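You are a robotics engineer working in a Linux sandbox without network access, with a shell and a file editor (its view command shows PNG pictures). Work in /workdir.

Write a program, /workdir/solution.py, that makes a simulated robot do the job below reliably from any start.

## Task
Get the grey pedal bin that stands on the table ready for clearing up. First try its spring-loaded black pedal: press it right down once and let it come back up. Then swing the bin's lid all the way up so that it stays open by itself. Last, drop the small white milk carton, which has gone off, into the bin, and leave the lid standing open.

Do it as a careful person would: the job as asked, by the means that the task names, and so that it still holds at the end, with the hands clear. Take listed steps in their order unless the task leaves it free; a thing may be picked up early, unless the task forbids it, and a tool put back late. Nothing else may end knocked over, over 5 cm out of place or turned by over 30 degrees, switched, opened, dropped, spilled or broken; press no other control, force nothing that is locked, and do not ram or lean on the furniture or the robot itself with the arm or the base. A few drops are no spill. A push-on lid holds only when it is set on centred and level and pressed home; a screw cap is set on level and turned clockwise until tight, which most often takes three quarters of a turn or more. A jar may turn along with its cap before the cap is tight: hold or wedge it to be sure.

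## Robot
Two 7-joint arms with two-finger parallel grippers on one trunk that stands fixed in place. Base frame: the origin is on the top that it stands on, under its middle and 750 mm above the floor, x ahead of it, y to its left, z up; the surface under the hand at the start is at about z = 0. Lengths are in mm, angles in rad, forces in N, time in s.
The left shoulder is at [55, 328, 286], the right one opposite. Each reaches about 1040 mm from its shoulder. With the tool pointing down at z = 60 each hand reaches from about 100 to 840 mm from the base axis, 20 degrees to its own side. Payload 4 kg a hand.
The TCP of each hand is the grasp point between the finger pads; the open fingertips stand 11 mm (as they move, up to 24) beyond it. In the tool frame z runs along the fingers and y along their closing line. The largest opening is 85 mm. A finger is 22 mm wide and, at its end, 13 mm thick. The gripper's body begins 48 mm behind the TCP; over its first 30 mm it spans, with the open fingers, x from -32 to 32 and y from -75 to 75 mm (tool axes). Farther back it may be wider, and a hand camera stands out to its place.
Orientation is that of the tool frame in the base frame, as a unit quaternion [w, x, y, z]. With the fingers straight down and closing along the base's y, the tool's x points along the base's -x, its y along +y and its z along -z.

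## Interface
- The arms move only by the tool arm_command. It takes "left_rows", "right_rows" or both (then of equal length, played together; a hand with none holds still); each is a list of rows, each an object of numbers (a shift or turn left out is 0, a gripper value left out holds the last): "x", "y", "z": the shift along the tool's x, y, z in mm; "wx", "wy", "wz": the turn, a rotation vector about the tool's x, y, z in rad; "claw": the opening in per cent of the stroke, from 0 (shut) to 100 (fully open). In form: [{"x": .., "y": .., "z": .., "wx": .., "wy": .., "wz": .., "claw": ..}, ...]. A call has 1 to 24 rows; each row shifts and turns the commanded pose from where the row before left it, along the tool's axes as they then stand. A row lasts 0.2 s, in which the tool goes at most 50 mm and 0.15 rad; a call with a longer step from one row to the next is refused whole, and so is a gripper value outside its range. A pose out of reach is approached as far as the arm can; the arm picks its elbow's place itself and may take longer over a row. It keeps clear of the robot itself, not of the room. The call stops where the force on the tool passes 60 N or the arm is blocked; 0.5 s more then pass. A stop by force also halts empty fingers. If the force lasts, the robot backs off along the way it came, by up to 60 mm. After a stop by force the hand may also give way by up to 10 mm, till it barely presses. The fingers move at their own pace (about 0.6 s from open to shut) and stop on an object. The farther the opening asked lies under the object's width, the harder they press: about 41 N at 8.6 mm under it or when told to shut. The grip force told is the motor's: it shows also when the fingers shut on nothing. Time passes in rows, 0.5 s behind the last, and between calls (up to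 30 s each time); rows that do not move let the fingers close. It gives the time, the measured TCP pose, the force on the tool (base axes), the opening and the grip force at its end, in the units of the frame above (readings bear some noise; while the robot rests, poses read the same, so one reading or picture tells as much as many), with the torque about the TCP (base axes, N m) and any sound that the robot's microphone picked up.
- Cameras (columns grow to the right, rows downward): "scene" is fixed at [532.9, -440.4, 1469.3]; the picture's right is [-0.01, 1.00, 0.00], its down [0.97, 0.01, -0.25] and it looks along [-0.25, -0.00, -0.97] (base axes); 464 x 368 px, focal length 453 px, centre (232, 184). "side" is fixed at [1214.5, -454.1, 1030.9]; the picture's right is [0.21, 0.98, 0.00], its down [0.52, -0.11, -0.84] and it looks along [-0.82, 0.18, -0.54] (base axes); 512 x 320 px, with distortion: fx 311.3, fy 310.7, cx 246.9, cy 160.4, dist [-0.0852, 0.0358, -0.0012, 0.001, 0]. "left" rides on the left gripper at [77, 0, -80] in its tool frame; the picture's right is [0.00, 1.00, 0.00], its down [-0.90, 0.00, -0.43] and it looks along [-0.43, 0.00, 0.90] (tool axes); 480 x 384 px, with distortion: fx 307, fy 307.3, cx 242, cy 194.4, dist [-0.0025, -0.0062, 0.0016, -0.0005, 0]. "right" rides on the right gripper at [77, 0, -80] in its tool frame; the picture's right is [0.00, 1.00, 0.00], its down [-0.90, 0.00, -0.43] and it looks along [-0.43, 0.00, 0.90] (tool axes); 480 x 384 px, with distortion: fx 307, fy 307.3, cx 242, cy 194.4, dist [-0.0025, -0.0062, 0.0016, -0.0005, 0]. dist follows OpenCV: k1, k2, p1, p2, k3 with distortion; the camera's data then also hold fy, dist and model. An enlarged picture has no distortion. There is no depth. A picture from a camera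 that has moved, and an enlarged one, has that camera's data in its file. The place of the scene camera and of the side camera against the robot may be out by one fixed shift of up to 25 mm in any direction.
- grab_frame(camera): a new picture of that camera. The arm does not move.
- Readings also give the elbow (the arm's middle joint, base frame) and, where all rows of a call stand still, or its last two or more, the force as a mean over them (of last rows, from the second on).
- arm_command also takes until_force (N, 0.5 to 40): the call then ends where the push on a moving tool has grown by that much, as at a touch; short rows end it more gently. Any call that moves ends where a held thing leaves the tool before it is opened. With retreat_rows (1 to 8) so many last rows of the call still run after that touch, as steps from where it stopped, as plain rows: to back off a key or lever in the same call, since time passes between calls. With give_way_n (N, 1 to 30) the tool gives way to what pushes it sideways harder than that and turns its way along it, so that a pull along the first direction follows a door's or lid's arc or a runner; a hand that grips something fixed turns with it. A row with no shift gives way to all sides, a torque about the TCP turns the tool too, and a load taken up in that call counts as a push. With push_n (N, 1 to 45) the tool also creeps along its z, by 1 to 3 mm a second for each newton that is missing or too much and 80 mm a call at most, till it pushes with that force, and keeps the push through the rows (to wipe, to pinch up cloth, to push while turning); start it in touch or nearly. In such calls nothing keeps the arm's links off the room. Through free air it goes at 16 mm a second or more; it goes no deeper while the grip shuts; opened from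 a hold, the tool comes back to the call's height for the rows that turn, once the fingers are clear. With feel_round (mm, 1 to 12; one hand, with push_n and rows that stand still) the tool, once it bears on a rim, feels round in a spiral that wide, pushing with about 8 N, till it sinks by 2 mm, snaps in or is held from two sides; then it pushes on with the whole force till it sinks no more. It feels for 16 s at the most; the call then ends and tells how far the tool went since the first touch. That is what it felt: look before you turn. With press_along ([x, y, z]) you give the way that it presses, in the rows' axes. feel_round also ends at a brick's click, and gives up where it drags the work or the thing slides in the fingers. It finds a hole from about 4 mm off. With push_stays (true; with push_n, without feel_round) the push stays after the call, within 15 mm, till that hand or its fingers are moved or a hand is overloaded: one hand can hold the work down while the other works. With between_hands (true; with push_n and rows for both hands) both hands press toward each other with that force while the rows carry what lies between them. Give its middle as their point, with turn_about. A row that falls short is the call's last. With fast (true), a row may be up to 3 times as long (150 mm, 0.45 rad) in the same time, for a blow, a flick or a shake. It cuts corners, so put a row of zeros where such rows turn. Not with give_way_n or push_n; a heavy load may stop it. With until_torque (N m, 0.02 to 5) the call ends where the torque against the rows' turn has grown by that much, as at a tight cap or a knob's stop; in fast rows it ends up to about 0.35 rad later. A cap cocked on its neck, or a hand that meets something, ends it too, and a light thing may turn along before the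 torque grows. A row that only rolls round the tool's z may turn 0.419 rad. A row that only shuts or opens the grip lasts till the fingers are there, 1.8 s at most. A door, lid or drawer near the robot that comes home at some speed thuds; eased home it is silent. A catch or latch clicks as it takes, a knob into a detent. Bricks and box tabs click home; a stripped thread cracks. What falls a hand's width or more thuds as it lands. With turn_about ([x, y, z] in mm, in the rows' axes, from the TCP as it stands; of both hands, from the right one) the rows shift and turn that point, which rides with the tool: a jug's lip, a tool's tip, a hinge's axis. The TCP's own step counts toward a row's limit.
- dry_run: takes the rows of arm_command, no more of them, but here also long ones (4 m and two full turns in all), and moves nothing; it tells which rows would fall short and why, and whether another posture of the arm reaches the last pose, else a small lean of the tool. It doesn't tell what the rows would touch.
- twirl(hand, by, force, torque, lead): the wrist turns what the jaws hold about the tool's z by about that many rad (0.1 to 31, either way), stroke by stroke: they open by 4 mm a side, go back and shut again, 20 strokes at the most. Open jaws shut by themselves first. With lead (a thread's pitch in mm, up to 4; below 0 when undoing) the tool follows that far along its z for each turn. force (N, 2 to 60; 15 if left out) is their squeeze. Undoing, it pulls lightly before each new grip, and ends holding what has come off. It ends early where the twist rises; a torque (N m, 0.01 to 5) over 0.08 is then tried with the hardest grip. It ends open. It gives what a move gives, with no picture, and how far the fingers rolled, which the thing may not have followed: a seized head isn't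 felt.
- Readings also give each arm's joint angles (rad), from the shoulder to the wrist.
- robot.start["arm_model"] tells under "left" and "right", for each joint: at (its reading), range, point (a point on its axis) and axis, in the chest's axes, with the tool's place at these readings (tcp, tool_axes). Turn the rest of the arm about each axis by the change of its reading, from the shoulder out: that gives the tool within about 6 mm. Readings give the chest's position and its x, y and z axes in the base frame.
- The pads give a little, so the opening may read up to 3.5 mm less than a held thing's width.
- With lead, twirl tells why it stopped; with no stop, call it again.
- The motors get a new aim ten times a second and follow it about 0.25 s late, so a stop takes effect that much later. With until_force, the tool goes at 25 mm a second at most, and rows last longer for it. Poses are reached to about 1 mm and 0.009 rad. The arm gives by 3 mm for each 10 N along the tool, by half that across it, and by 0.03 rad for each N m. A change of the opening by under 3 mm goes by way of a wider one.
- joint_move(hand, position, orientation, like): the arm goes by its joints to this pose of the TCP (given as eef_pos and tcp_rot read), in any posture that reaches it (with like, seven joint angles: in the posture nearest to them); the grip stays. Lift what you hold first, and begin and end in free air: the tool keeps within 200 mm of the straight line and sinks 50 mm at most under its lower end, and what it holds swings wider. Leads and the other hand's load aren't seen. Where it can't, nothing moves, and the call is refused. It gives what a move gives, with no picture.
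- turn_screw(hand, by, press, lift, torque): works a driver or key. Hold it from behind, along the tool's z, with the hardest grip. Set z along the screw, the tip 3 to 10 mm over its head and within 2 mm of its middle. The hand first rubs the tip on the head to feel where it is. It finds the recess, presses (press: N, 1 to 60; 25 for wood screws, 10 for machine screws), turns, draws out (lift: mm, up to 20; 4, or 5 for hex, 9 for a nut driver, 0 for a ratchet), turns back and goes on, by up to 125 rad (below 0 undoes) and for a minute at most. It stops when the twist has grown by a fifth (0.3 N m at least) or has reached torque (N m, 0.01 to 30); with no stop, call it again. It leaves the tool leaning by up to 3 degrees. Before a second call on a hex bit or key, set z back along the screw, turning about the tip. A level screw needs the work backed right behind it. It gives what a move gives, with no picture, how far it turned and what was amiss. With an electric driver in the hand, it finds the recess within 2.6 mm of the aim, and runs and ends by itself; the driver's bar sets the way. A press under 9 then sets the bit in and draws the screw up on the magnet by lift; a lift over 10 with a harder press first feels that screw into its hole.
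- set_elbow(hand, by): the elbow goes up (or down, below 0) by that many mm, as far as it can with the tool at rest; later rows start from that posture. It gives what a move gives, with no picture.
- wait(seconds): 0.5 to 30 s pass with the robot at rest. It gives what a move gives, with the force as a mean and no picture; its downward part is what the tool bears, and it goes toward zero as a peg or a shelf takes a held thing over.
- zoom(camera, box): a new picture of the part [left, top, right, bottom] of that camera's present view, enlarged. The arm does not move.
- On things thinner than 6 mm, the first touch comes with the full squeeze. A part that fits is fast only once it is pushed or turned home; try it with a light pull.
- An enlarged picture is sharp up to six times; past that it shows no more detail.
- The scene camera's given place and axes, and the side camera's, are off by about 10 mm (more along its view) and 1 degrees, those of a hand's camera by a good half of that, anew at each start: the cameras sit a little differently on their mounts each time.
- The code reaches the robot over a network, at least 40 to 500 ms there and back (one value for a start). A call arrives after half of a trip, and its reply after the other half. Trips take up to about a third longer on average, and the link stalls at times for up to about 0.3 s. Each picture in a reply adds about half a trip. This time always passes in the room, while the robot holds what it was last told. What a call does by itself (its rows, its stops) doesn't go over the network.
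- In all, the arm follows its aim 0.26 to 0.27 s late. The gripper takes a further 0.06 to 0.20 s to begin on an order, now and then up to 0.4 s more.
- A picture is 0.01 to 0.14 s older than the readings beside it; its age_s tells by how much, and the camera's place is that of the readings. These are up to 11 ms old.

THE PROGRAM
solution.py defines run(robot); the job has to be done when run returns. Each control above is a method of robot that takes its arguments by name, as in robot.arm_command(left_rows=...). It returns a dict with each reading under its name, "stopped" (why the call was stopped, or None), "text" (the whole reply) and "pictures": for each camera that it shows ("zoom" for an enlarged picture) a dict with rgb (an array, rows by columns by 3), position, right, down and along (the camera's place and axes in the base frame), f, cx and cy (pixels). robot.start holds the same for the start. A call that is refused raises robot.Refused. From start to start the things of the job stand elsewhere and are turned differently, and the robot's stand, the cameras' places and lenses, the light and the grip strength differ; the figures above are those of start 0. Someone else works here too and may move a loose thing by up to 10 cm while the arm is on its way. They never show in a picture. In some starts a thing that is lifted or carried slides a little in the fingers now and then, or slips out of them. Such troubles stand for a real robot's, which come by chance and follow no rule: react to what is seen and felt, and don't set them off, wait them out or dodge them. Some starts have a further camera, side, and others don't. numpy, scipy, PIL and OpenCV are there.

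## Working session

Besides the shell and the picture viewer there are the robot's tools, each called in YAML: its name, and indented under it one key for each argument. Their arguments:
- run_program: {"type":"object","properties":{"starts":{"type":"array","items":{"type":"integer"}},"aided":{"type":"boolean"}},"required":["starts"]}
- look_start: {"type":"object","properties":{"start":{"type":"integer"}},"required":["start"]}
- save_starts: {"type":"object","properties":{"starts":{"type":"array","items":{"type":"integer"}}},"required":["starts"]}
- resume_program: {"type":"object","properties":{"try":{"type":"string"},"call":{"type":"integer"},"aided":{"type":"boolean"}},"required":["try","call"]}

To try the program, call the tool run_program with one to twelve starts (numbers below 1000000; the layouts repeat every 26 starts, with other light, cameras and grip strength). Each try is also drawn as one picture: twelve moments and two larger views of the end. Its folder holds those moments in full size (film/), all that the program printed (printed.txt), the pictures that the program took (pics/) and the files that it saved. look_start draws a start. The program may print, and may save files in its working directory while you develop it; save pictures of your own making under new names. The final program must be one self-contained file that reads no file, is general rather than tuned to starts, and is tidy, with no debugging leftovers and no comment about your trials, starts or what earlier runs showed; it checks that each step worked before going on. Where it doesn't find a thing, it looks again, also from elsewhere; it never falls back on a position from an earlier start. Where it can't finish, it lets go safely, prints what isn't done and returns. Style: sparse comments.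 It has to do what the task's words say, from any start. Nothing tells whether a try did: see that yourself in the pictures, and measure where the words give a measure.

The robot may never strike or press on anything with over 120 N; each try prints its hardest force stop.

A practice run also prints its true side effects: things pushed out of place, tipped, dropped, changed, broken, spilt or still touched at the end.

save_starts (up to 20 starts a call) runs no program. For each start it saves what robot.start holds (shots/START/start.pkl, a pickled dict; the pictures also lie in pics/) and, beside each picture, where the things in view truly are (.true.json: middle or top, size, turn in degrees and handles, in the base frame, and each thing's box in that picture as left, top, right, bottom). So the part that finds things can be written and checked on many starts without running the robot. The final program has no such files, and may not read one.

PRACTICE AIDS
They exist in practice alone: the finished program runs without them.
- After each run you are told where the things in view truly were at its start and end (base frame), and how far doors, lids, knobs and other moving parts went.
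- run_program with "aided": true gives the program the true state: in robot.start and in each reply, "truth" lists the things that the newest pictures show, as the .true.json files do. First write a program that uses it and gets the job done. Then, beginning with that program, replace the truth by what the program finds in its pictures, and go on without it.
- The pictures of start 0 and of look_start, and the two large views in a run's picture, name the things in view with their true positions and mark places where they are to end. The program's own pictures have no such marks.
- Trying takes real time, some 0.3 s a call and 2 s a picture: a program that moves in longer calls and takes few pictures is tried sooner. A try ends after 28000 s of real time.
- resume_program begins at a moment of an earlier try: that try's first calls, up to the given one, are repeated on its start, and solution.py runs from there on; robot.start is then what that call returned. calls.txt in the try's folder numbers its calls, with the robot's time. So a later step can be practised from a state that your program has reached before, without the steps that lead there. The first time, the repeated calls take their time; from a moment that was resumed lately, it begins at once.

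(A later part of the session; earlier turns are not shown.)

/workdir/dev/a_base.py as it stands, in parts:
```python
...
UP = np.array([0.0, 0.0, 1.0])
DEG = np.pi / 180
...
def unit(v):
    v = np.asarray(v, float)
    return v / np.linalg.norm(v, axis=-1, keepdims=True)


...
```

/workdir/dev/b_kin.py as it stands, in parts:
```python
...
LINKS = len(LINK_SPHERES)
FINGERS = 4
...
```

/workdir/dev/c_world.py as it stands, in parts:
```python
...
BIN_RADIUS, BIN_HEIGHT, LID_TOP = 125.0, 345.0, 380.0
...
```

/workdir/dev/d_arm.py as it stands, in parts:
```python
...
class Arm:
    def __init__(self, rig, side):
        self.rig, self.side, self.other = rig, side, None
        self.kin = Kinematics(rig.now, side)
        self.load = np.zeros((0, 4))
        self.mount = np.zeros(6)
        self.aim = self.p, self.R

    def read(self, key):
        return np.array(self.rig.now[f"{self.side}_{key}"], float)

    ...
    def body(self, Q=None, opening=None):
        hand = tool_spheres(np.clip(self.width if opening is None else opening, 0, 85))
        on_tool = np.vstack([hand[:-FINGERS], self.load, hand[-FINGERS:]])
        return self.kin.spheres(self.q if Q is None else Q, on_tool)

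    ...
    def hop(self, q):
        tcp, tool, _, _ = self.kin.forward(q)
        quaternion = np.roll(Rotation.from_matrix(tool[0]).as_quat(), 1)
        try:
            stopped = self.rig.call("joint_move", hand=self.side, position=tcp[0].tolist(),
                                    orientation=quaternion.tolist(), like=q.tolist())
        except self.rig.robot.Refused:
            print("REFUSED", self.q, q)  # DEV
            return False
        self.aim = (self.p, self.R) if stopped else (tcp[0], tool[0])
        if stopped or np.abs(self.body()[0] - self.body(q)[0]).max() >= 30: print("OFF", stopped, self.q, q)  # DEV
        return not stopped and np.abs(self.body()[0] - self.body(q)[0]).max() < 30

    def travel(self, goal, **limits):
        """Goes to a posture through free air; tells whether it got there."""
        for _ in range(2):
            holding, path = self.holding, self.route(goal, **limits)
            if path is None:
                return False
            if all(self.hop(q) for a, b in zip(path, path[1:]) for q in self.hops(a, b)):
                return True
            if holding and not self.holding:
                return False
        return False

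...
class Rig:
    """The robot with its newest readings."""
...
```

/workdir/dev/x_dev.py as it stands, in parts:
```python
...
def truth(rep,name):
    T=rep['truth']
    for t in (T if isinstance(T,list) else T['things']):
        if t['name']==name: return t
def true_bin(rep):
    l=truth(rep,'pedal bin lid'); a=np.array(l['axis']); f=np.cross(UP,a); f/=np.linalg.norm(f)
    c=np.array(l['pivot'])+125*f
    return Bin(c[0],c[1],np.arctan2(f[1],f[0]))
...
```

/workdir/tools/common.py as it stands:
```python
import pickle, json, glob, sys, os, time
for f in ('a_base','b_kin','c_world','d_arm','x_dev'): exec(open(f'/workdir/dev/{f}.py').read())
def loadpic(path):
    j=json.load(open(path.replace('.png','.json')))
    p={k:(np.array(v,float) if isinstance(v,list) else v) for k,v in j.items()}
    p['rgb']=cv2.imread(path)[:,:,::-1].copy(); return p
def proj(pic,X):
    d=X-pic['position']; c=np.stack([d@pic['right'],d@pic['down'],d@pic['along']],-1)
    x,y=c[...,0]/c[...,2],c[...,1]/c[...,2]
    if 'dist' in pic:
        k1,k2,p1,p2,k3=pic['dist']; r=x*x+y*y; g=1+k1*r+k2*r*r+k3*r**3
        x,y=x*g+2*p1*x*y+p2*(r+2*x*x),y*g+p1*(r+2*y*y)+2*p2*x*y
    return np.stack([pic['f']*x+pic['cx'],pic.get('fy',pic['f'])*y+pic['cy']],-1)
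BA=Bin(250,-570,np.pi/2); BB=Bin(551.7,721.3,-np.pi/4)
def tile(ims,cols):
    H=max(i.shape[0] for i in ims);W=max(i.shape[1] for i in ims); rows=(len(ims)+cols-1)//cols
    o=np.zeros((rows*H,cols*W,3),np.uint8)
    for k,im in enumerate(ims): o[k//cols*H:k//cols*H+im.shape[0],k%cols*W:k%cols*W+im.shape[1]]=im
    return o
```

View /workdir/view/a.png

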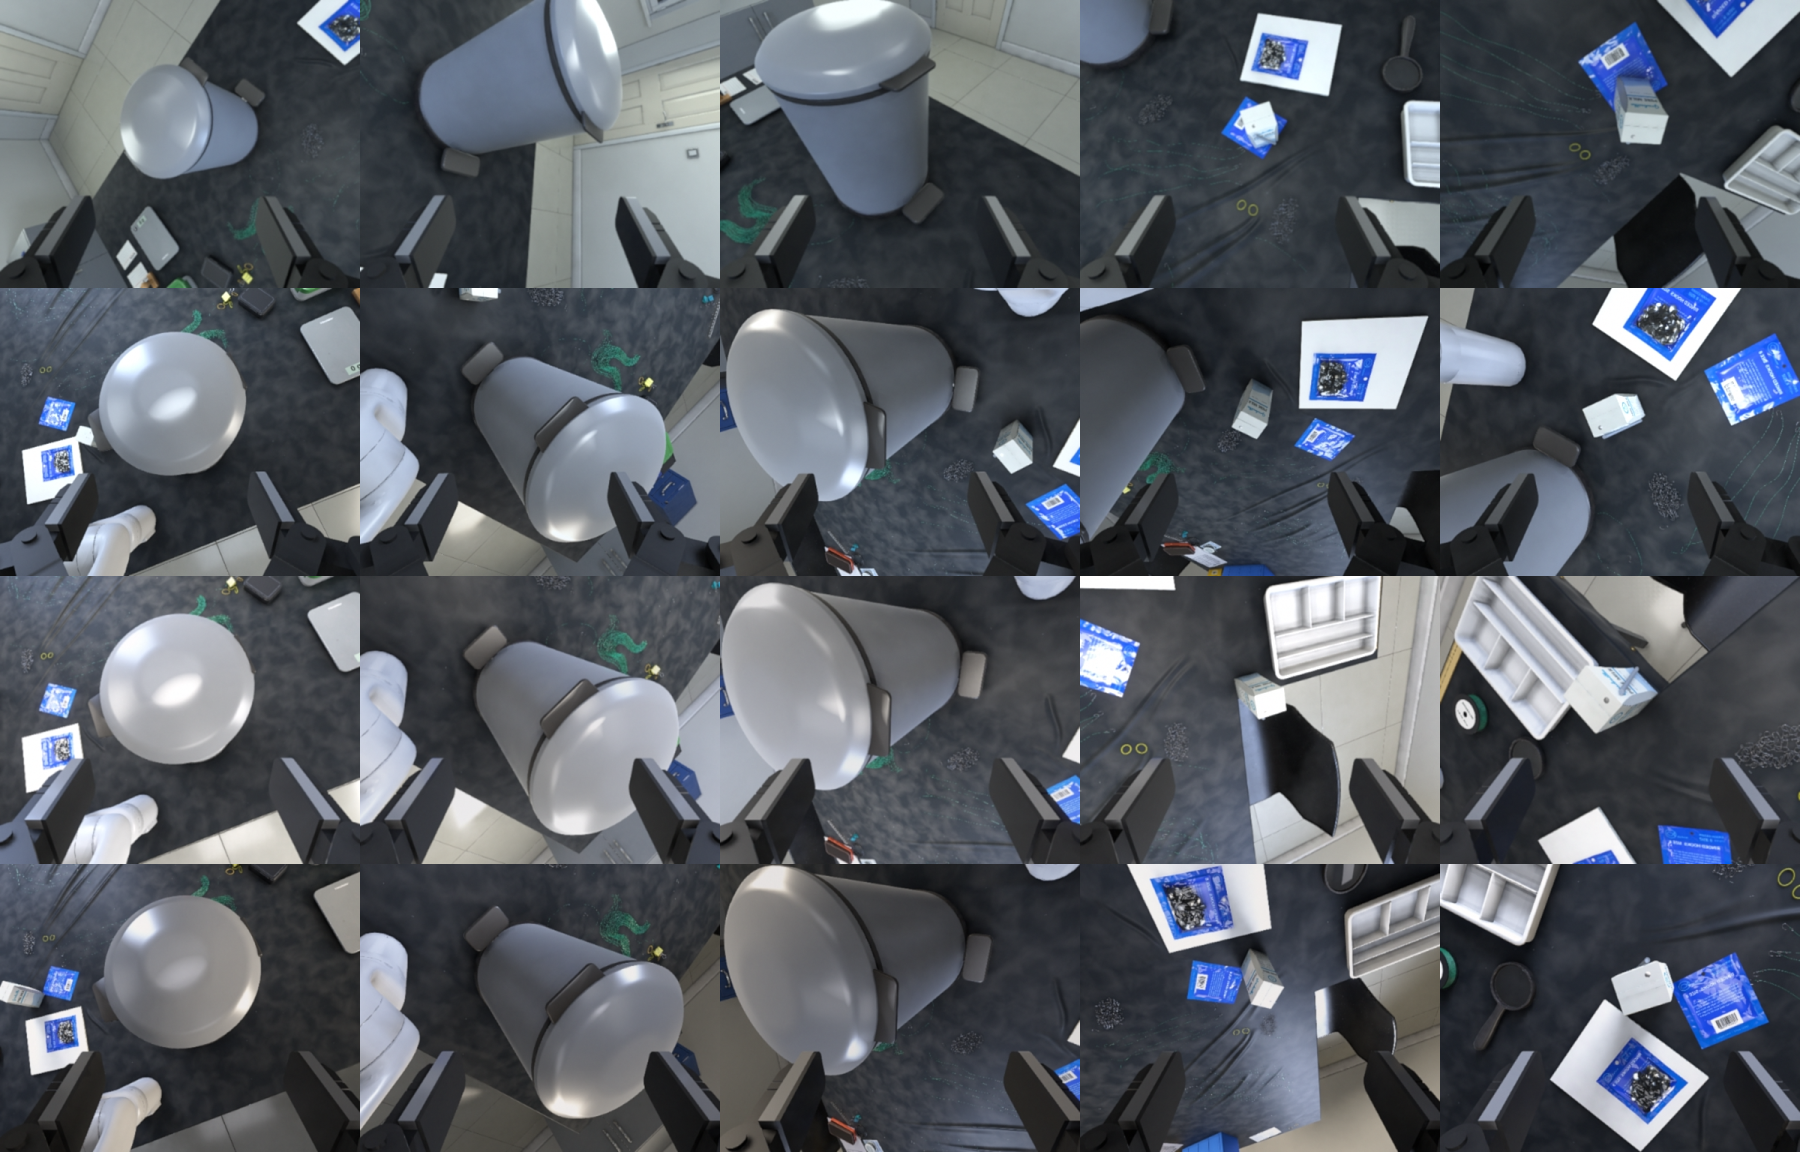

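```bash
cd /workdir; cat > dev/e_see.py <<'E'


# ---------------------------------------------------------------- seeing
# A thing's pose is (x, y, z, yaw). Its shape gives, for eyes in its own frame, samples of the edges in sight:
# points, directions along the edge, directions to the brighter side (zero: either) and weights.

MOUNT_DOUBT = np.array([5.0, 5.0, 5.0, 0.012, 0.012, 0.012])


def spin(v, yaw):
    c, s = np.cos(yaw), np.sin(yaw)
    return np.stack(np.broadcast_arrays(c * v[..., 0] - s * v[..., 1], s * v[..., 0] + c * v[..., 1], v[..., 2]), -1)


def join(parts):
    parts = [np.broadcast_arrays(p, t, b, np.asarray(w, float)[..., None]) for p, t, b, w in parts]
    points, along, bright, weight = (np.concatenate(x, 1) for x in zip(*parts))
    return points, along, bright, weight[..., 0]


def box_edges(eyes, centre, half, count, top=1.0, sides=1.0, bright=0.0, inner=0.0):
    """Outline of a box, and with the weight inner the edges between its top and its sides."""
    centre, half, I, parts = np.array(centre, float), np.array(half, float), np.eye(3), []
    for axis, a, b in ((0, 2, 1), (1, 2, 0), (2, 0, 1)):
        for sa, sb in ((1, 1), (1, -1), (-1, 1), (-1, -1)):
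            seen_a, seen_b = (s * (eyes[:, k] - centre[k]) > half[k] for s, k in ((sa, a), (sb, b)))
            middle = sa * half[a] * I[a] + sb * half[b] * I[b]
            points = centre + middle + np.linspace(-0.7, 0.7, count)[:, None] * half * I[axis]
            if a == 2 and sa > 0:
                weight, inward = top * seen_a * np.where(seen_b, inner, 1), -sb * I[b]
            else:
                weight, inward = sides * (seen_a != seen_b), -middle
            parts.append((points[None], I[axis], bright * inward, weight[:, None]))
    return parts


def ring(eyes, radius, z, count):
    """Points round a level circle, outward and along it, and how far out of the circle the eyes stand there."""
    angle = (np.arange(count) + 0.5) * 2 * np.pi / count
    out = np.column_stack([np.cos(angle), np.sin(angle), 0 * angle])[None]
    return out * radius + z * UP, out, np.cross(UP, out), eyes @ out[0].T - radius


D = dict(wall=123.0, band=125.0, bandlo=335.0, bandhi=346.0, foot=22.0, r0=124.5, z0=353.0, r1=108.0, z1=370.0,
         tx=148.0, ty=40.0, tz=350.5, px=150.0, pl=23.0, pw=40.0, pz=39.0, ph=4.0, ca=26.0, cb=24.0, ch=124.0)


def bin_edges(eyes, count=48, parts="body handles", lid_open=False):
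    found = []
    distance = np.linalg.norm(eyes - 200 * UP, axis=1)[:, None]
    if "body" in parts:
        bearing, reach = np.arctan2(eyes[:, 1], eyes[:, 0]), np.hypot(eyes[:, 0], eyes[:, 1])
        for sign in (1, -1):
            angle = bearing + sign * np.arccos(np.minimum(D['wall'] / reach, 1))
            out = np.column_stack([np.cos(angle), np.sin(angle), 0 * angle])[:, None]
            heights = np.linspace(50, 310, count // 4)[:, None] * UP
            found.append((out * D['wall'] + heights, UP, 0.0, np.clip((reach[:, None] - 150) / 80, 0, 1)))
        for radius, z, way, least in ((D['wall'], D['foot'], UP, 0.15), (D['band'], D['bandlo'], -UP, 0.2), (D['r0'], D['bandhi'], UP, 0.0)):
            points, out, along, facing = ring(eyes, radius, z, count)
            free = (np.abs(out[..., 0]) < 0.92) | ("handles" not in parts)
            if not (lid_open and least == 0):
                found.append((points, along, way - 0.3 * out * (least == 0), (facing > least * distance) & free))
        for radius, z, below, above in () if lid_open else ((D['r0'], D['z0'], 0, 0.97), (D['r1'], D['z1'], 0.97, 5.5)):
            points, out, along, facing = ring(eyes, radius, z, count)
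            height = eyes[:, 2:] - z
            found.append((points, along, 0.0, (facing + below * height < 0) & (facing + above * height > 0)))
    if "handles" in parts:
        handles = box_edges(eyes, [D['px'], 0, D['pz']], [D['pl'], D['pw'], D['ph']], count // 10)
        if not lid_open:
            handles += box_edges(eyes, [D['tx'] - 12, 0, D['tz']], [12, D['ty'], 2], count // 10)
        points, along, bright, weight = join(handles)
        sight = eyes[:, None] - points
        near = np.clip(-(points * sight)[..., :2].sum(-1) / (sight[..., :2] ** 2).sum(-1), 0, None)
        near = np.minimum(near, (BIN_HEIGHT + 18 - points[..., 2]) / sight[..., 2])
        passes = np.linalg.norm((points + near[..., None] * sight)[..., :2], axis=-1)
        found.append((points, along, bright, weight * (passes > BIN_RADIUS + 2) * (np.abs(points[..., 0] - 124) > 1)))
    return join(found)


def carton_edges(eyes, count=6, lying=False):
    half = [D['ch'] / 2, 25, 25] if lying else [D['ca'], D['cb'], D['ch'] / 2]
    return join(box_edges(eyes, [0, 0, half[2]], half, count, sides=0.6, bright=1.0, inner=0.6))


class View:
    """A picture with its camera; the robot's own arms are masked out."""

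    def __init__(self, picture, arms, arm):
        self.arm, self.picture, self.slopes = arm, picture, {}
        self.eye = np.array(picture["position"], float)
        self.axes = Rotation.from_matrix(np.column_stack([picture[k] for k in ("right", "down", "along")])).as_matrix()
        self.focal = np.array([picture["f"], picture.get("fy", picture["f"])])
        self.middle = np.array([picture["cx"], picture["cy"]]) - 0.5
        self.dist = np.array(picture.get("dist", np.zeros(5)), float)
        self.rgb = picture["rgb"].astype(np.float32)
        self.light = np.log(self.rgb @ np.float32([0.7, 0.3, 0]) + 12)
        rows, columns = self.light.shape
        u, v = np.meshgrid(np.arange(1.5, columns, 4), np.arange(1.5, rows, 4))
        K = np.array([[self.focal[0], 0, self.middle[0]], [0, self.focal[1], self.middle[1]], [0, 0, 1]])
        rays = cv2.undistortPoints(np.dstack([u, v]).reshape(-1, 1, 2), K, self.dist)[:, 0]
        rays = unit(np.column_stack([rays, np.ones(len(rays))])) @ self.axes.T
        hidden = np.zeros(len(rays), bool)
        for other in arms:
            C, radii = other.body()
            C, radii = C[0] - self.eye, radii + (0 if arm else 8)
            if other is arm:
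                keep = np.r_[:LINKS - 3, len(radii) - FINGERS - len(arm.load) - 2:len(radii)]
                C, radii = C[keep], radii[keep] + 3
            ahead = rays @ C.T
            hidden |= ((ahead > 0) & ((C ** 2).sum(1) - ahead ** 2 < radii ** 2)).any(1)
        self.open = cv2.resize(np.uint8(~hidden).reshape(u.shape), (columns, rows), interpolation=cv2.INTER_NEAREST)
        self.open[:3], self.open[-3:], self.open[:, :3], self.open[:, -3:] = 0, 0, 0, 0

    @property
    def mount(self):
        return self.arm.mount if self.arm else np.zeros(6)

    def project(self, points, mount=None):
        mount = self.mount if mount is None else mount
        c = ((points - self.eye) @ self.axes - mount[:3]) @ Rotation.from_rotvec(mount[3:]).as_matrix()
        depth = np.maximum(c[..., 2], 1e-3)
        x, y = np.clip(c[..., 0] / depth, -1.5, 1.5), np.clip(c[..., 1] / depth, -1.5, 1.5)
        k1, k2, p1, p2, k3 = self.dist
        r = x * x + y * y
        scale = 1 + r * (k1 + r * (k2 + r * k3)) + 2 * p1 * y + 2 * p2 * x
        return np.stack([x * scale + p2 * r, y * scale + p1 * r], -1) * self.focal + self.middle

    def sample(self, image, pixels):
        flat = np.float32(pixels).reshape(-1, 2)
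        padded = np.vstack([flat, np.zeros((1024 - len(flat) % 1024, 2), np.float32)]).reshape(-1, 1024, 2)
        values = cv2.remap(image, padded, None, cv2.INTER_LINEAR)
        return values.reshape(-1, *image.shape[2:])[:len(flat)].reshape(pixels.shape[:-1] + image.shape[2:])

    def slope(self, blur):
        """Gradient of the log brightness, scaled to the height of a sharp step."""
        blur = round(max(blur, 0.8), 1)
        if blur not in self.slopes:
            smooth = cv2.GaussianBlur(self.light, (0, 0), blur)
            self.slopes[blur] = np.dstack(np.gradient(smooth)[::-1]) * np.float32(2.5 * np.hypot(blur, 1))
        return self.slopes[blur]

    def edges(self, shape, poses, mount=None):
        """The shape's edge samples in the picture: own points, pixels, normals, signedness, weights in and out of sight."""
        origin, yaw = poses[:, None, :3], poses[:, 3:]
        local, along, bright, weight = shape(spin(self.eye - origin, -yaw)[:, 0])
        used = weight.any(0)
        local, along, bright, weight = local[:, used], along[:, used], bright[:, used], weight[:, used]
        points, along, bright = origin + spin(local, yaw), spin(along, yaw), spin(bright, yaw)
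        pixels = self.project(points, mount)
        across = np.cross(points - self.eye, along)
        side = np.sign((across * bright).sum(-1))
        normal = (across @ self.axes[:, :2]) * np.where(side == 0, 1, side)[..., None]
        normal /= np.linalg.norm(normal, axis=-1, keepdims=True) + 1e-9
        return local, pixels, normal, side != 0, weight * self.sample(self.open, pixels), weight

    def score(self, shape, poses, blur=1.0, mount=None, contrast=0.25):
        """How well the edges in sight show (0 to 1) at each pose, and what share of them is in sight."""
        scores, shares = [], []
        for k in range(0, len(poses), 2000):
            _, pixels, normal, signed, weight, whole = self.edges(shape, poses[k:k + 2000], mount)
            slope = self.sample(self.slope(blur), pixels)
            step = (slope * normal).sum(-1)
            aligned = (step ** 2 / ((slope ** 2).sum(-1) + 1e-6)) ** 2
            strength = np.tanh(np.where(signed, np.maximum(step, 0), np.abs(step)) / contrast)
            scores.append((weight * aligned * strength).sum(1) / (weight.sum(1) + 1e-6))
            shares.append(weight.sum(1) / (whole.sum(1) + 1e-6))
        return np.concatenate(scores), np.concatenate(shares)

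    def match(self, shape, pose, mount, reach):
        """For each edge sample, the best edge of the picture within reach pixels."""
        local, pixels, normal, signed, weight, _ = (x[0] for x in self.edges(shape, pose[None], mount))
        offsets = np.arange(-reach, reach + 0.1, 0.25)
        line = pixels[:, None] + offsets[:, None] * normal[:, None]
        slope = self.sample(self.slope(1.0), line)
        step = (slope * normal[:, None]).sum(-1)
        step = np.where(signed[:, None], step, np.abs(step)) * step ** 2 / ((slope ** 2).sum(-1) + 1e-6)
        peak = np.zeros_like(step, bool)
        peak[:, 1:-1] = (step[:, 1:-1] >= step[:, :-2]) & (step[:, 1:-1] > step[:, 2:])
        value = peak * np.tanh(np.maximum(step, 0) / 0.4) * np.exp(-0.7 * (offsets / reach) ** 2)
        k, best = np.arange(len(step)), value.argmax(1)
        weight = weight * np.minimum(2 * value[k, best], 1) * (step[k, best] > 0.06)
        return tuple(x[weight > 0] for x in (local, line[k, best], normal, weight))


def solve(views, matches, pose, mounts, doubt, softness):
    """Pose and camera mounts that bring the matched edges together."""
    arms = list(mounts)

    def residuals(x):
        out = [(x[:4] - pose * [1, 1, 0, 1]) / doubt]
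        for k, arm in enumerate(arms):
            mount = x[4 + 6 * k:10 + 6 * k]
            out.append((mount - arm.mount) / arm.doubt if arm else mount / (3 * MOUNT_DOUBT))
            for view, (local, pixels, normal, weight) in zip(views, matches):
                if view.arm is arm:
                    miss = ((view.project(x[:3] + spin(local, x[3]), mount) - pixels) * normal).sum(1)
                    out.append(np.sign(miss) * softness * np.sqrt(weight * np.log1p((miss / softness) ** 2)) / 1.5)
        return np.concatenate(out)

    start = np.concatenate([pose] + [mounts[arm] for arm in arms])
    x = least_squares(residuals, start, x_scale=np.r_[5, 5, 5, 0.03, np.tile(MOUNT_DOUBT, len(arms))], max_nfev=15).x
    return x[:4], {arm: x[4 + 6 * k:10 + 6 * k] for k, arm in enumerate(arms)}


def fit(views, shape, poses, doubt, reaches=(6, 4, 3)):
    """Fits each view alone from its own first guess, then all together; gives pose, mounts and each view's score."""
    matches = []
    for view, pose in zip(views, poses):
        mounts = {view.arm: view.mount}
        for reach in reaches:
            match = view.match(shape, pose, mounts[view.arm], reach)
            pose, mounts = solve([view], [match], pose, mounts, doubt, reach / 3)
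        matches.append(match)
    mounts = {view.arm: view.mount for view in views}
    for softness in (8, 2, 1):
        pose, mounts = solve(views, matches, pose, mounts, doubt, softness)
        if softness == 2:
            matches = [view.match(shape, pose, mounts[view.arm], 3) for view in views]
    return pose, mounts, np.array([view.score(shape, pose[None], 1.3, mounts[view.arm]) for view in views])[..., 0]


def grid(centre, radius, step, yaws):
    span = np.arange(-(radius // step), radius // step + 1) * step
    x, y, yaw = (a.ravel() for a in np.meshgrid(span, span, yaws, indexing="ij"))
    return np.column_stack([x + centre[0], y + centre[1], 0 * x, yaw])[np.hypot(x, y) <= radius]
E
sed -i 's/        self.mount = np.zeros(6)/        self.mount, self.doubt = np.zeros(6), MOUNT_DOUBT/' dev/d_arm.py
sed -i "s/for f in ('a_base','b_kin','c_world','d_arm','x_dev')/for f in ('a_base','b_kin','c_world','d_arm','e_see','x_dev')/" tools/common.py
cat >> tools/common.py <<'E'
from functools import partial
class Stub:
    def __init__(s,start): s.start=start
def load_views(d):
    st,out=pickle.load(open(d+'/views.pkl','rb')); rig=Rig(Stub(st)); V={}
    for tag,v in out:
        rig.now=v['now']; V[tag]=View(v['pic'],rig.arms,next((a for a in rig.arms if a.side==v['side']),None))
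    return rig,st,V
def draw(view,shape,pose,mount=None,sc=2,crop=None):
    im=cv2.resize(view.picture['rgb'][:,:,::-1],None,fx=sc,fy=sc,interpolation=cv2.INTER_CUBIC)
    im[cv2.resize(view.open,None,fx=sc,fy=sc)==0,1]//=2
    l,px,n,sg,w,_=(x[0] for x in view.edges(shape,pose[None],mount))
    for p,nn,s,ww in zip(px,n,sg,w):
        if ww>0:
            a=(p+0.5)*sc-0.5; t=np.array([-nn[1],nn[0]])*3
            cv2.line(im,tuple(((a-t)*16).astype(int)),tuple(((a+t)*16).astype(int)),(0,0,255) if s else (0,255,0),1,cv2.LINE_AA,4)
    if crop:
        c=(px.mean(0)*sc).astype(int); im=cv2.getRectSubPix(im,(crop,crop),tuple(map(float,c)))
    return im
E
cat > /tmp/t.py <<'E'
exec(open('tools/common.py').read())
ims=[]
for d in sorted(glob.glob('runs/009_*')):
    rig,st,V=load_views(d); b=BB if true_bin(st).centre[1]>0 else BA; tp=np.r_[b.centre,b.yaw]
    vs=[V['bin0'],V['bin1'],V['bin2']]; ps=[]; t=time.time()
    for v in vs:
        G=grid(tp,24,4,[tp[3]]); s,sh=v.score(bin_edges,G,2); ps.append(G[s.argmax()])
    pose,mounts,sc=fit(vs,bin_edges,ps,[100,100,1,1],(10,6,3))
    print(d,(pose-tp)*[1,1,1,57.3],[m*[1,1,1,57,57,57] for m in mounts.values()],sc.T,time.time()-t)
    if d[-2:] in('12','22'): ims+=[draw(v,bin_edges,pose,mounts[v.arm],1.35) for v in vs]
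cv2.imwrite('view/a.png',tile(ims,3))
E
timeout 100 python3 /tmp/t.py
```

```text
runs/009_start12 [-0.09  2.43  1.17  0.95] [array([ 1.99, -0.74, -3.03,  0.42,  0.18,  0.18])] [[0.76 0.68 0.71]
 [1.   0.9  0.93]] 0.6685512065887451
runs/009_start22 [ 0.42 -0.69  0.48  1.99] [array([  3.22,  -0.38, -16.68,   0.03,   0.63,   0.07])] [[0.8  0.72 0.74]
 [1.   0.93 0.96]] 0.9952454566955566
runs/009_start45 [ 0.6  -1.22  1.08  2.  ] [array([-2.1 ,  4.03,  6.26,  0.32,  0.3 , -0.44])] [[0.79 0.7  0.69]
 [1.   0.93 0.91]] 1.1260344982147217
runs/009_start88 [-0.12  0.12  0.89  1.71] [array([-5.82,  2.28,  9.81, -0.94, -0.05,  0.08])] [[0.74 0.69 0.73]
 [1.   0.93 0.95]] 0.8781535625457764
```

View /workdir/view/a.png

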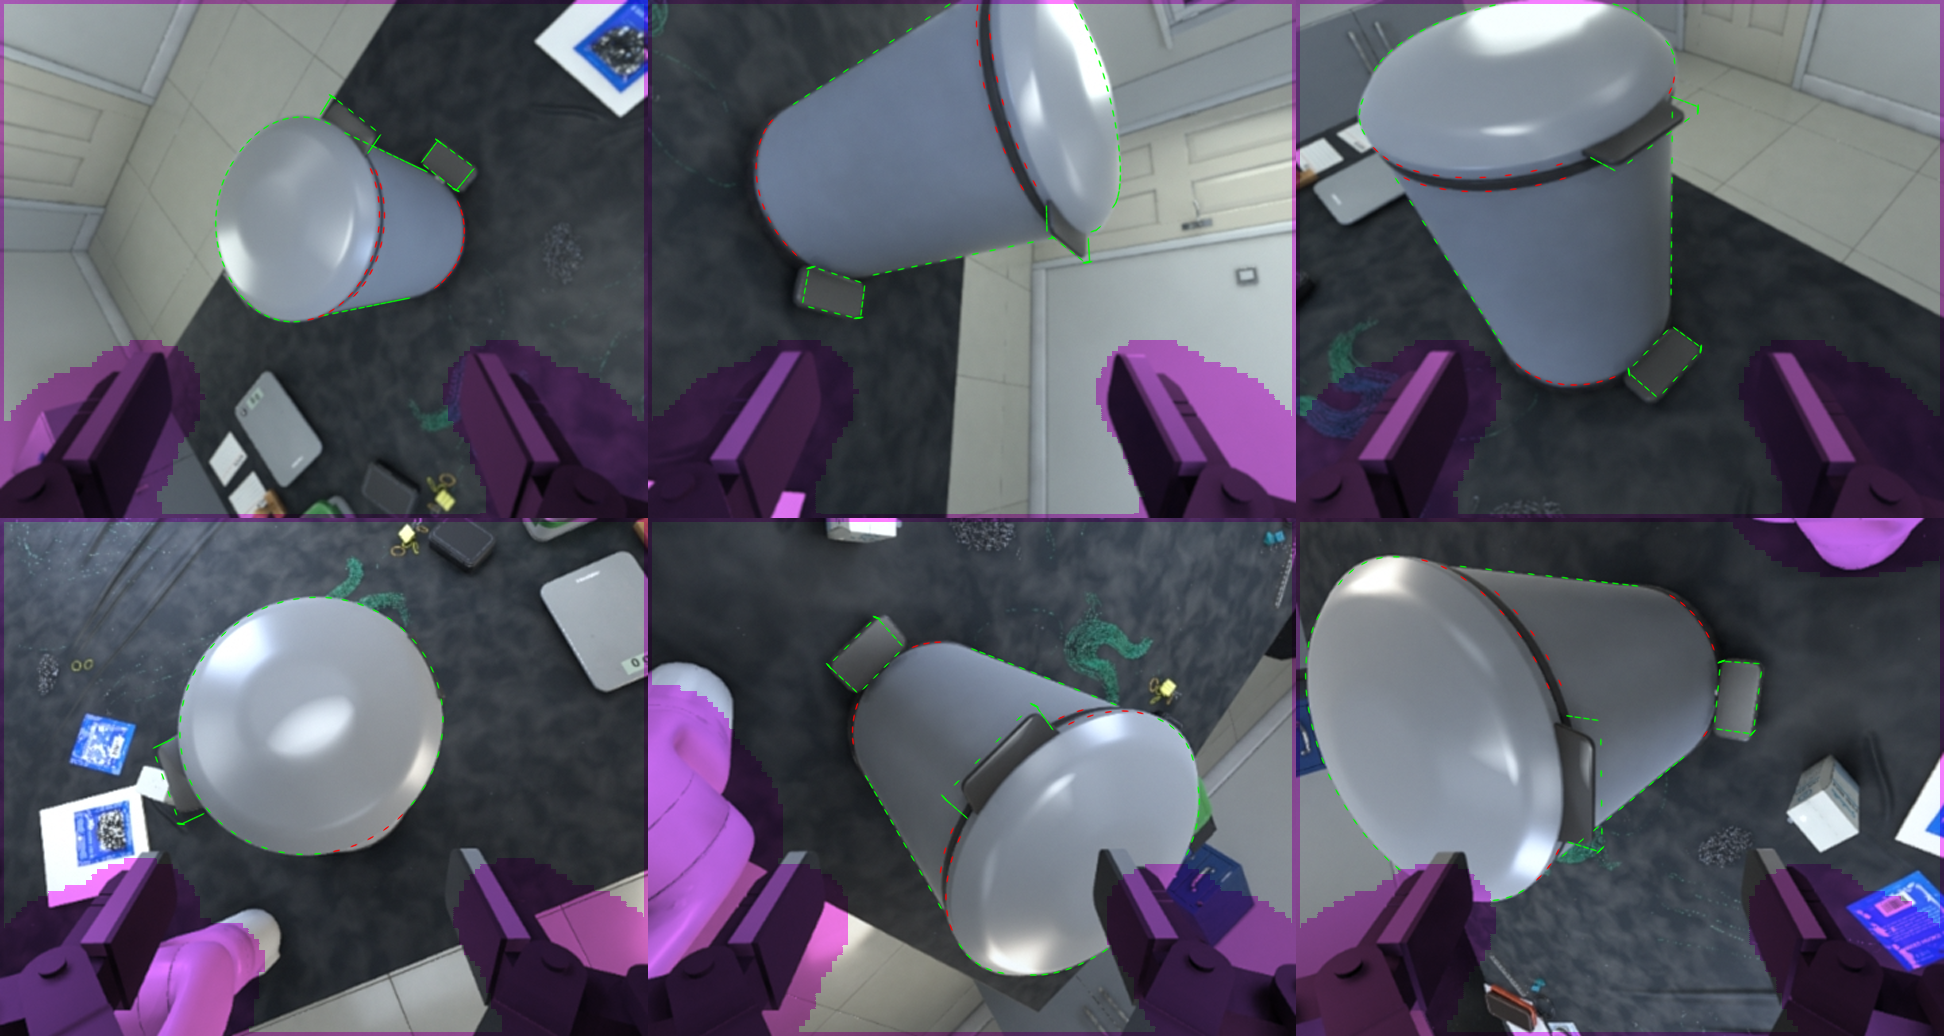

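```bash
cd /workdir; sed -i 's/C, radii = C\[keep\], radii\[keep\] + 3/C, radii = C[keep], radii[keep] + 7/' dev/e_see.py; cat > tools/calib.py <<'E'
exec(open('tools/common.py').read())
D.update(tx=144.,ty=35.,pw=44.)
data=[]
for d in sorted(glob.glob('runs/0*/views.pkl')):
    rig,st,V=load_views(os.path.dirname(d)); b=BB if true_bin(st).centre[1]>0 else BA; tp=np.r_[b.centre,b.yaw]
    vs=[V[k] for k in('bin0','bin1','bin2') if k in V]; ps=[]
    for v in vs:
        G=grid(tp,24,4,[tp[3]]); s,sh=v.score(bin_edges,G,2); ps.append(G[s.argmax()])
    pose,mounts,sc=fit(vs,bin_edges,ps,[100,100,1,1],(10,6,3))
    data.append([vs,tp,list(mounts.values())[0],V,st])
keys=[k for k in D if k not in('ca','cb','ch','z1','r1','tz','pz')]+['r1']
shape=partial(bin_edges,count=96)
for it in range(4):
    M=[]
    for vs,tp,mt,_,_ in data:
        for v in vs:
            loc,px,n,w=v.match(shape,tp,mt,4 if it<2 else 3)
            e=spin(v.eye-tp[:3],-tp[3])[None]; allp=shape(e)[0][0]
            M.append((v,e,cdist(loc,allp).argmin(1),px,n,w))
    x0=np.array([D[k] for k in keys])
    def res(x):
        D.update(dict(zip(keys,x))); out=[(x[:len(keys)]-x0)/3]; j=0
        for i,(vs,tp,mt,_,_) in enumerate(data):
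            m=x[len(keys)+6*i:][:6]; out.append(m/MOUNT_DOUBT)
            for v in vs:
                _,e,idx,px,n,w=M[j]; j+=1
                out.append(np.sqrt(w)*((v.project(tp[:3]+spin(shape(e)[0][0][idx],tp[3]),m)-px)*n).sum(1))
        return np.concatenate(out)
    r=least_squares(res,np.r_[x0,np.concatenate([d[2] for d in data])],loss='cauchy',f_scale=0.8,max_nfev=12,x_scale=np.r_[np.ones(len(keys)),np.tile(MOUNT_DOUBT/5,len(data))],diff_step=1e-4)
    res(r.x)
    for i,d in enumerate(data): d[2]=r.x[len(keys)+6*i:][:6]
    print({k:round(float(D[k]),1) for k in keys},np.median(np.abs(r.fun)))
ims=[]
for vs,tp,mt,V,st in data:
    print(mt*[1,1,1,57,57,57]); vs[0].arm.mount=mt; vs[0].arm.doubt=MOUNT_DOUBT/5
    t=truth(st,'milk carton'); cp=np.r_[t['centre'][:2],0,t['yaw']*DEG]; cv=[V['carton0'],V['carton1']]
    for dy in(0,np.pi/2):
        p0=cp+[0,0,0,dy]; pose,mounts,sc=fit(cv,carton_edges,[p0,p0],[100,100,4,1])
        print('  carton',spin(pose[:3]-cp[:3],-cp[3]),(pose[3]-p0[3])/DEG,sc[:,0],t['tilt'])
        if dy==0: ims+=[draw(v,carton_edges,pose,mounts[v.arm],3,360) for v in cv]
cv2.imwrite('view/a.png',tile(ims[:12],4))
E
timeout 500 python3 tools/calib.py
```

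```text
{'wall': 122.1, 'band': 123.2, 'bandlo': 336.5, 'bandhi': 347.2, 'foot': 24.8, 'r0': 124.8, 'z0': 355.1, 'tx': 143.3, 'ty': 35.1, 'px': 149.7, 'pl': 21.0, 'pw': 44.8, 'ph': 8.7, 'r1': 108.1} 0.37434864417568336
{'wall': 122.2, 'band': 123.1, 'bandlo': 336.5, 'bandhi': 347.2, 'foot': 24.6, 'r0': 124.7, 'z0': 355.2, 'tx': 143.1, 'ty': 34.9, 'px': 149.6, 'pl': 21.0, 'pw': 45.0, 'ph': 8.6, 'r1': 108.1} 0.3659052025710771
{'wall': 122.2, 'band': 123.1, 'bandlo': 336.5, 'bandhi': 347.1, 'foot': 24.6, 'r0': 124.7, 'z0': 355.2, 'tx': 143.2, 'ty': 35.2, 'px': 149.7, 'pl': 20.9, 'pw': 45.0, 'ph': 8.7, 'r1': 108.1} 0.2920420016957539
{'wall': 122.2, 'band': 123.2, 'bandlo': 336.6, 'bandhi': 347.1, 'foot': 24.7, 'r0': 124.8, 'z0': 355.2, 'tx': 143.3, 'ty': 35.5, 'px': 149.7, 'pl': 20.9, 'pw': 45.0, 'ph': 8.6, 'r1': 108.1} 0.27049271210436404
[ 1.23 -1.06 -2.77  0.38  0.34 -0.21]
  carton [-0.07  2.46 -3.54] 0.23601210381283885 [0.53 0.58] 0
  carton [-2.26  0.22  4.69] -0.14827148251894703 [0.76 0.76] 0
[  4.01   1.24 -16.47   0.21   0.52   0.38]
  carton [-0.24  1.66  0.94] 0.5350314354174399 [0.63 0.76] 0
  carton [0.12 0.61 0.28] -1.4328879751830808 [0.83 0.8 ] 0
[-0.13  6.18  7.38  0.6  -0.03  0.17]
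  carton [-1.23  0.85 -0.63] 0.9439254418020887 [0.58 0.47] 0
  carton [ 0.04  0.01 -0.76] -0.11475352972156885 [0.78 0.6 ] 0
[-6.36  1.76 10.74 -1.01  0.02  0.05]
  carton [ 1.7  -4.27  4.41] 0.5758697340925194 [0.56 0.48] 2
  carton [ 1.43 -3.43 -0.12] -0.6431828027273125 [0.77 0.57] 2
```

View /workdir/view/a.png

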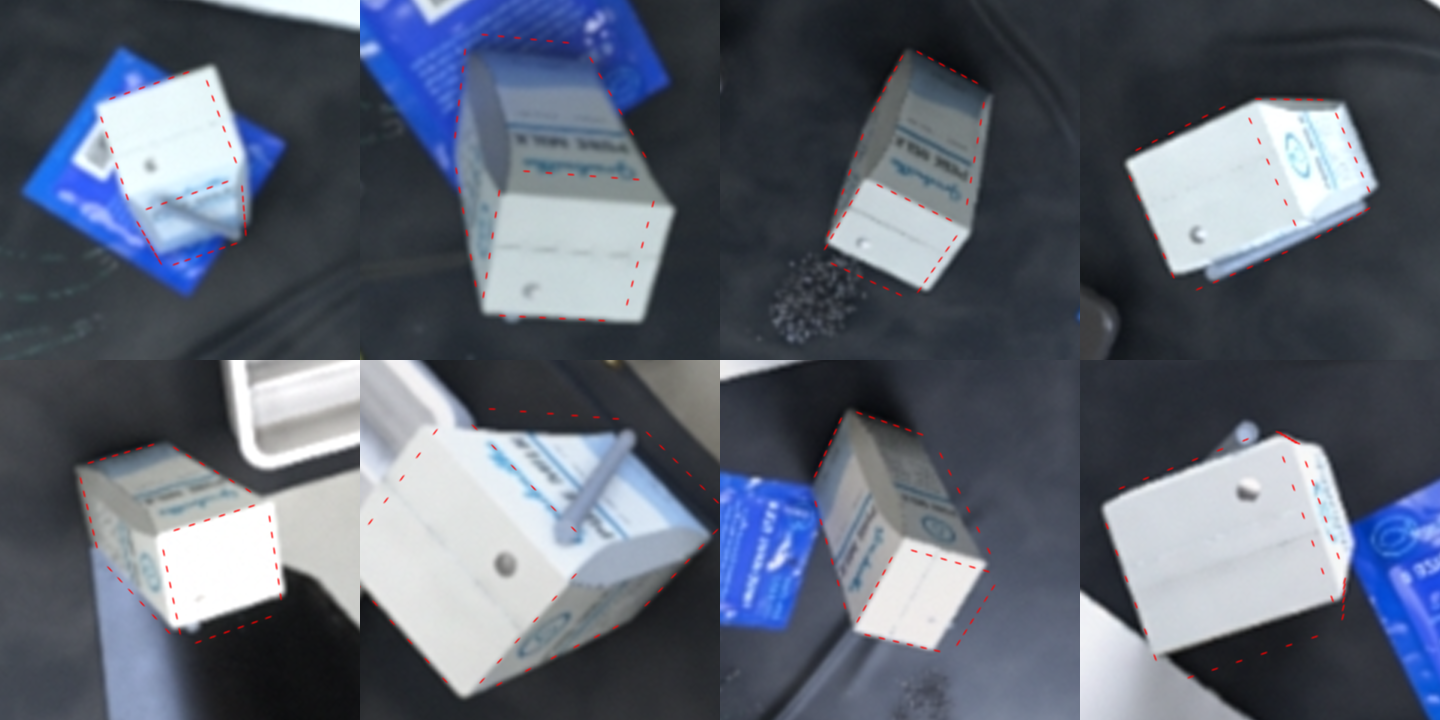

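```bash
cd /workdir; python3 - <<'E'
s=open('tools/calib.py').read()
s=s.replace("D.update(tx=144.,ty=35.,pw=44.)","D.update({'wall': 122.2, 'band': 123.2, 'bandlo': 336.6, 'bandhi': 347.1, 'foot': 24.7, 'r0': 124.8, 'z0': 355.2, 'tx': 143.3, 'ty': 35.5, 'px': 149.7, 'pl': 20.9, 'pw': 45.0, 'ph': 8.6,'ca':27.5,'cb':22.})")
s=s.replace("'r1','tz','pz')]","'r1')]").replace("range(4):","range(2):")
i=s.index('ims=[]')
s=s[:i]+'''
for vs,tp,mt,V,st in data: vs[0].arm.mount=mt; vs[0].arm.doubt=MOUNT_DOUBT/10
for ca,cb in[(26,21),(27,21),(27,22),(28,22),(27,23),(28,23),(29,23),(28,24),(29,22)]:
    D.update(ca=ca,cb=cb); out=[]
    for vs,tp,mt,V,st in data:
        t=truth(st,'milk carton'); cp=np.r_[t['centre'][:2],0,(t['yaw']+90)*DEG]; cv=[V['carton0'],V['carton1']]
        pose,mounts,sc=fit(cv,carton_edges,[cp,cp],[100,100,4,1]); out.append(np.r_[spin(pose[:3]-cp[:3],-cp[3]),sc[:,0]])
    print(ca,cb,np.mean(out,0),np.array(out)[:,2])
'''
open('tools/calib.py','w').write(s)
E
timeout 500 python3 tools/calib.py
```

```text
{'wall': 122.5, 'band': 123.7, 'bandlo': 337.7, 'bandhi': 348.1, 'foot': 24.1, 'r0': 125.1, 'z0': 355.6, 'tx': 144.3, 'ty': 35.4, 'tz': 352.4, 'px': 149.7, 'pl': 21.0, 'pw': 45.2, 'pz': 36.7, 'ph': 9.3, 'r1': 109.5} 0.3606554932025805
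{'wall': 122.6, 'band': 123.7, 'bandlo': 337.7, 'bandhi': 348.2, 'foot': 24.1, 'r0': 125.1, 'z0': 355.7, 'tx': 144.4, 'ty': 35.2, 'tz': 352.7, 'px': 149.6, 'pl': 21.0, 'pw': 45.3, 'pz': 36.5, 'ph': 9.3, 'r1': 109.7} 0.31851867091357666
26 21 [-0.37 -1.92  2.09  0.88  0.8 ] [4.72 0.68 0.91 2.07]
27 21 [-0.62 -1.9   0.94  0.87  0.82] [ 4.26 -0.34 -0.93  0.79]
27 22 [-0.79 -1.44  0.21  0.87  0.82] [ 3.25 -0.78 -1.53 -0.1 ]
28 22 [-0.84 -1.41 -0.18  0.83  0.77] [ 3.21 -1.67 -1.52 -0.73]
27 23 [-0.97 -1.05 -0.73  0.85  0.78] [ 2.07 -1.11 -2.39 -1.5 ]
28 23 [-0.98 -1.02 -1.44  0.81  0.73] [ 1.35 -2.38 -2.53 -2.22]
29 23 [-0.92 -0.96 -1.8   0.74  0.69] [ 1.39 -3.05 -2.34 -3.19]
28 24 [-1.1  -0.15 -1.78  0.79  0.65] [-0.13 -2.3  -3.3  -1.38]
29 22 [-0.53 -1.36 -0.12  0.76  0.72] [ 3.24 -2.15 -1.15 -0.42]
```

save_starts:
  starts: [40,41,42,43,44,45,46,47,48,49,50,51,55,59,64,81,85,90,107,111]

```text
shots/40: start.pkl, pics/000_scene.true.json, pics/000_right.true.json, pics/000_left.true.json, pics/000_side.true.json
shots/41: start.pkl, pics/000_scene.true.json, pics/000_right.true.json, pics/000_left.true.json, pics/000_side.true.json
shots/42: start.pkl, pics/000_scene.true.json, pics/000_right.true.json, pics/000_left.true.json, pics/000_side.true.json
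shots/43: start.pkl, pics/000_scene.true.json, pics/000_right.true.json, pics/000_left.true.json, pics/000_side.true.json
shots/44: start.pkl, pics/000_scene.true.json, pics/000_right.true.json, pics/000_left.true.json, pics/000_side.true.json
shots/45: start.pkl, pics/000_scene.true.json, pics/000_right.true.json, pics/000_left.true.json, pics/000_side.true.json
shots/46: start.pkl, pics/000_scene.true.json, pics/000_right.true.json, pics/000_left.true.json, pics/000_side.true.json
shots/47: start.pkl, pics/000_scene.true.json, pics/000_right.true.json, pics/000_left.true.json, pics/000_side.true.json
shots/48: start.pkl, pics/000_scene.true.json, pics/000_right.true.json, pics/000_left.true.json, pics/000_side.true.json
shots/49: start.pkl, pics/000_scene.true.json, pics/000_right.true.json, pics/000_left.true.json, pics/000_side.true.json
shots/50: start.pkl, pics/000_scene.true.json, pics/000_right.true.json, pics/000_left.true.json, pics/000_side.true.json
shots/51: start.pkl, pics/000_scene.true.json, pics/000_right.true.json, pics/000_left.true.json, pics/000_side.true.json
shots/55: start.pkl, pics/000_scene.true.json, pics/000_right.true.json, pics/000_left.true.json, pics/000_side.true.json
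shots/59: start.pkl, pics/000_scene.true.json, pics/000_right.true.json, pics/000_left.true.json, pics/000_side.true.json
shots/64: start.pkl, pics/000_scene.true.json, pics/000_right.true.json, pics/000_left.true.json, pics/000_side.true.json
shots/81: start.pkl, pics/000_scene.true.json, pics/000_right.true.json, pics/000_left.true.json, pics/000_side.true.json
shots/85: start.pkl, pics/000_scene.true.json, pics/000_right.true.json, pics/000_left.true.json, pics/000_side.true.json
shots/90: start.pkl, pics/000_scene.true.json, pics/000_right.true.json, pics/000_left.true.json, pics/000_side.true.json
shots/107: start.pkl, pics/000_scene.true.json, pics/000_right.true.json, pics/000_left.true.json, pics/000_side.true.json
shots/111: start.pkl, pics/000_scene.true.json, pics/000_right.true.json, pics/000_left.true.json, pics/000_side.true.json
```

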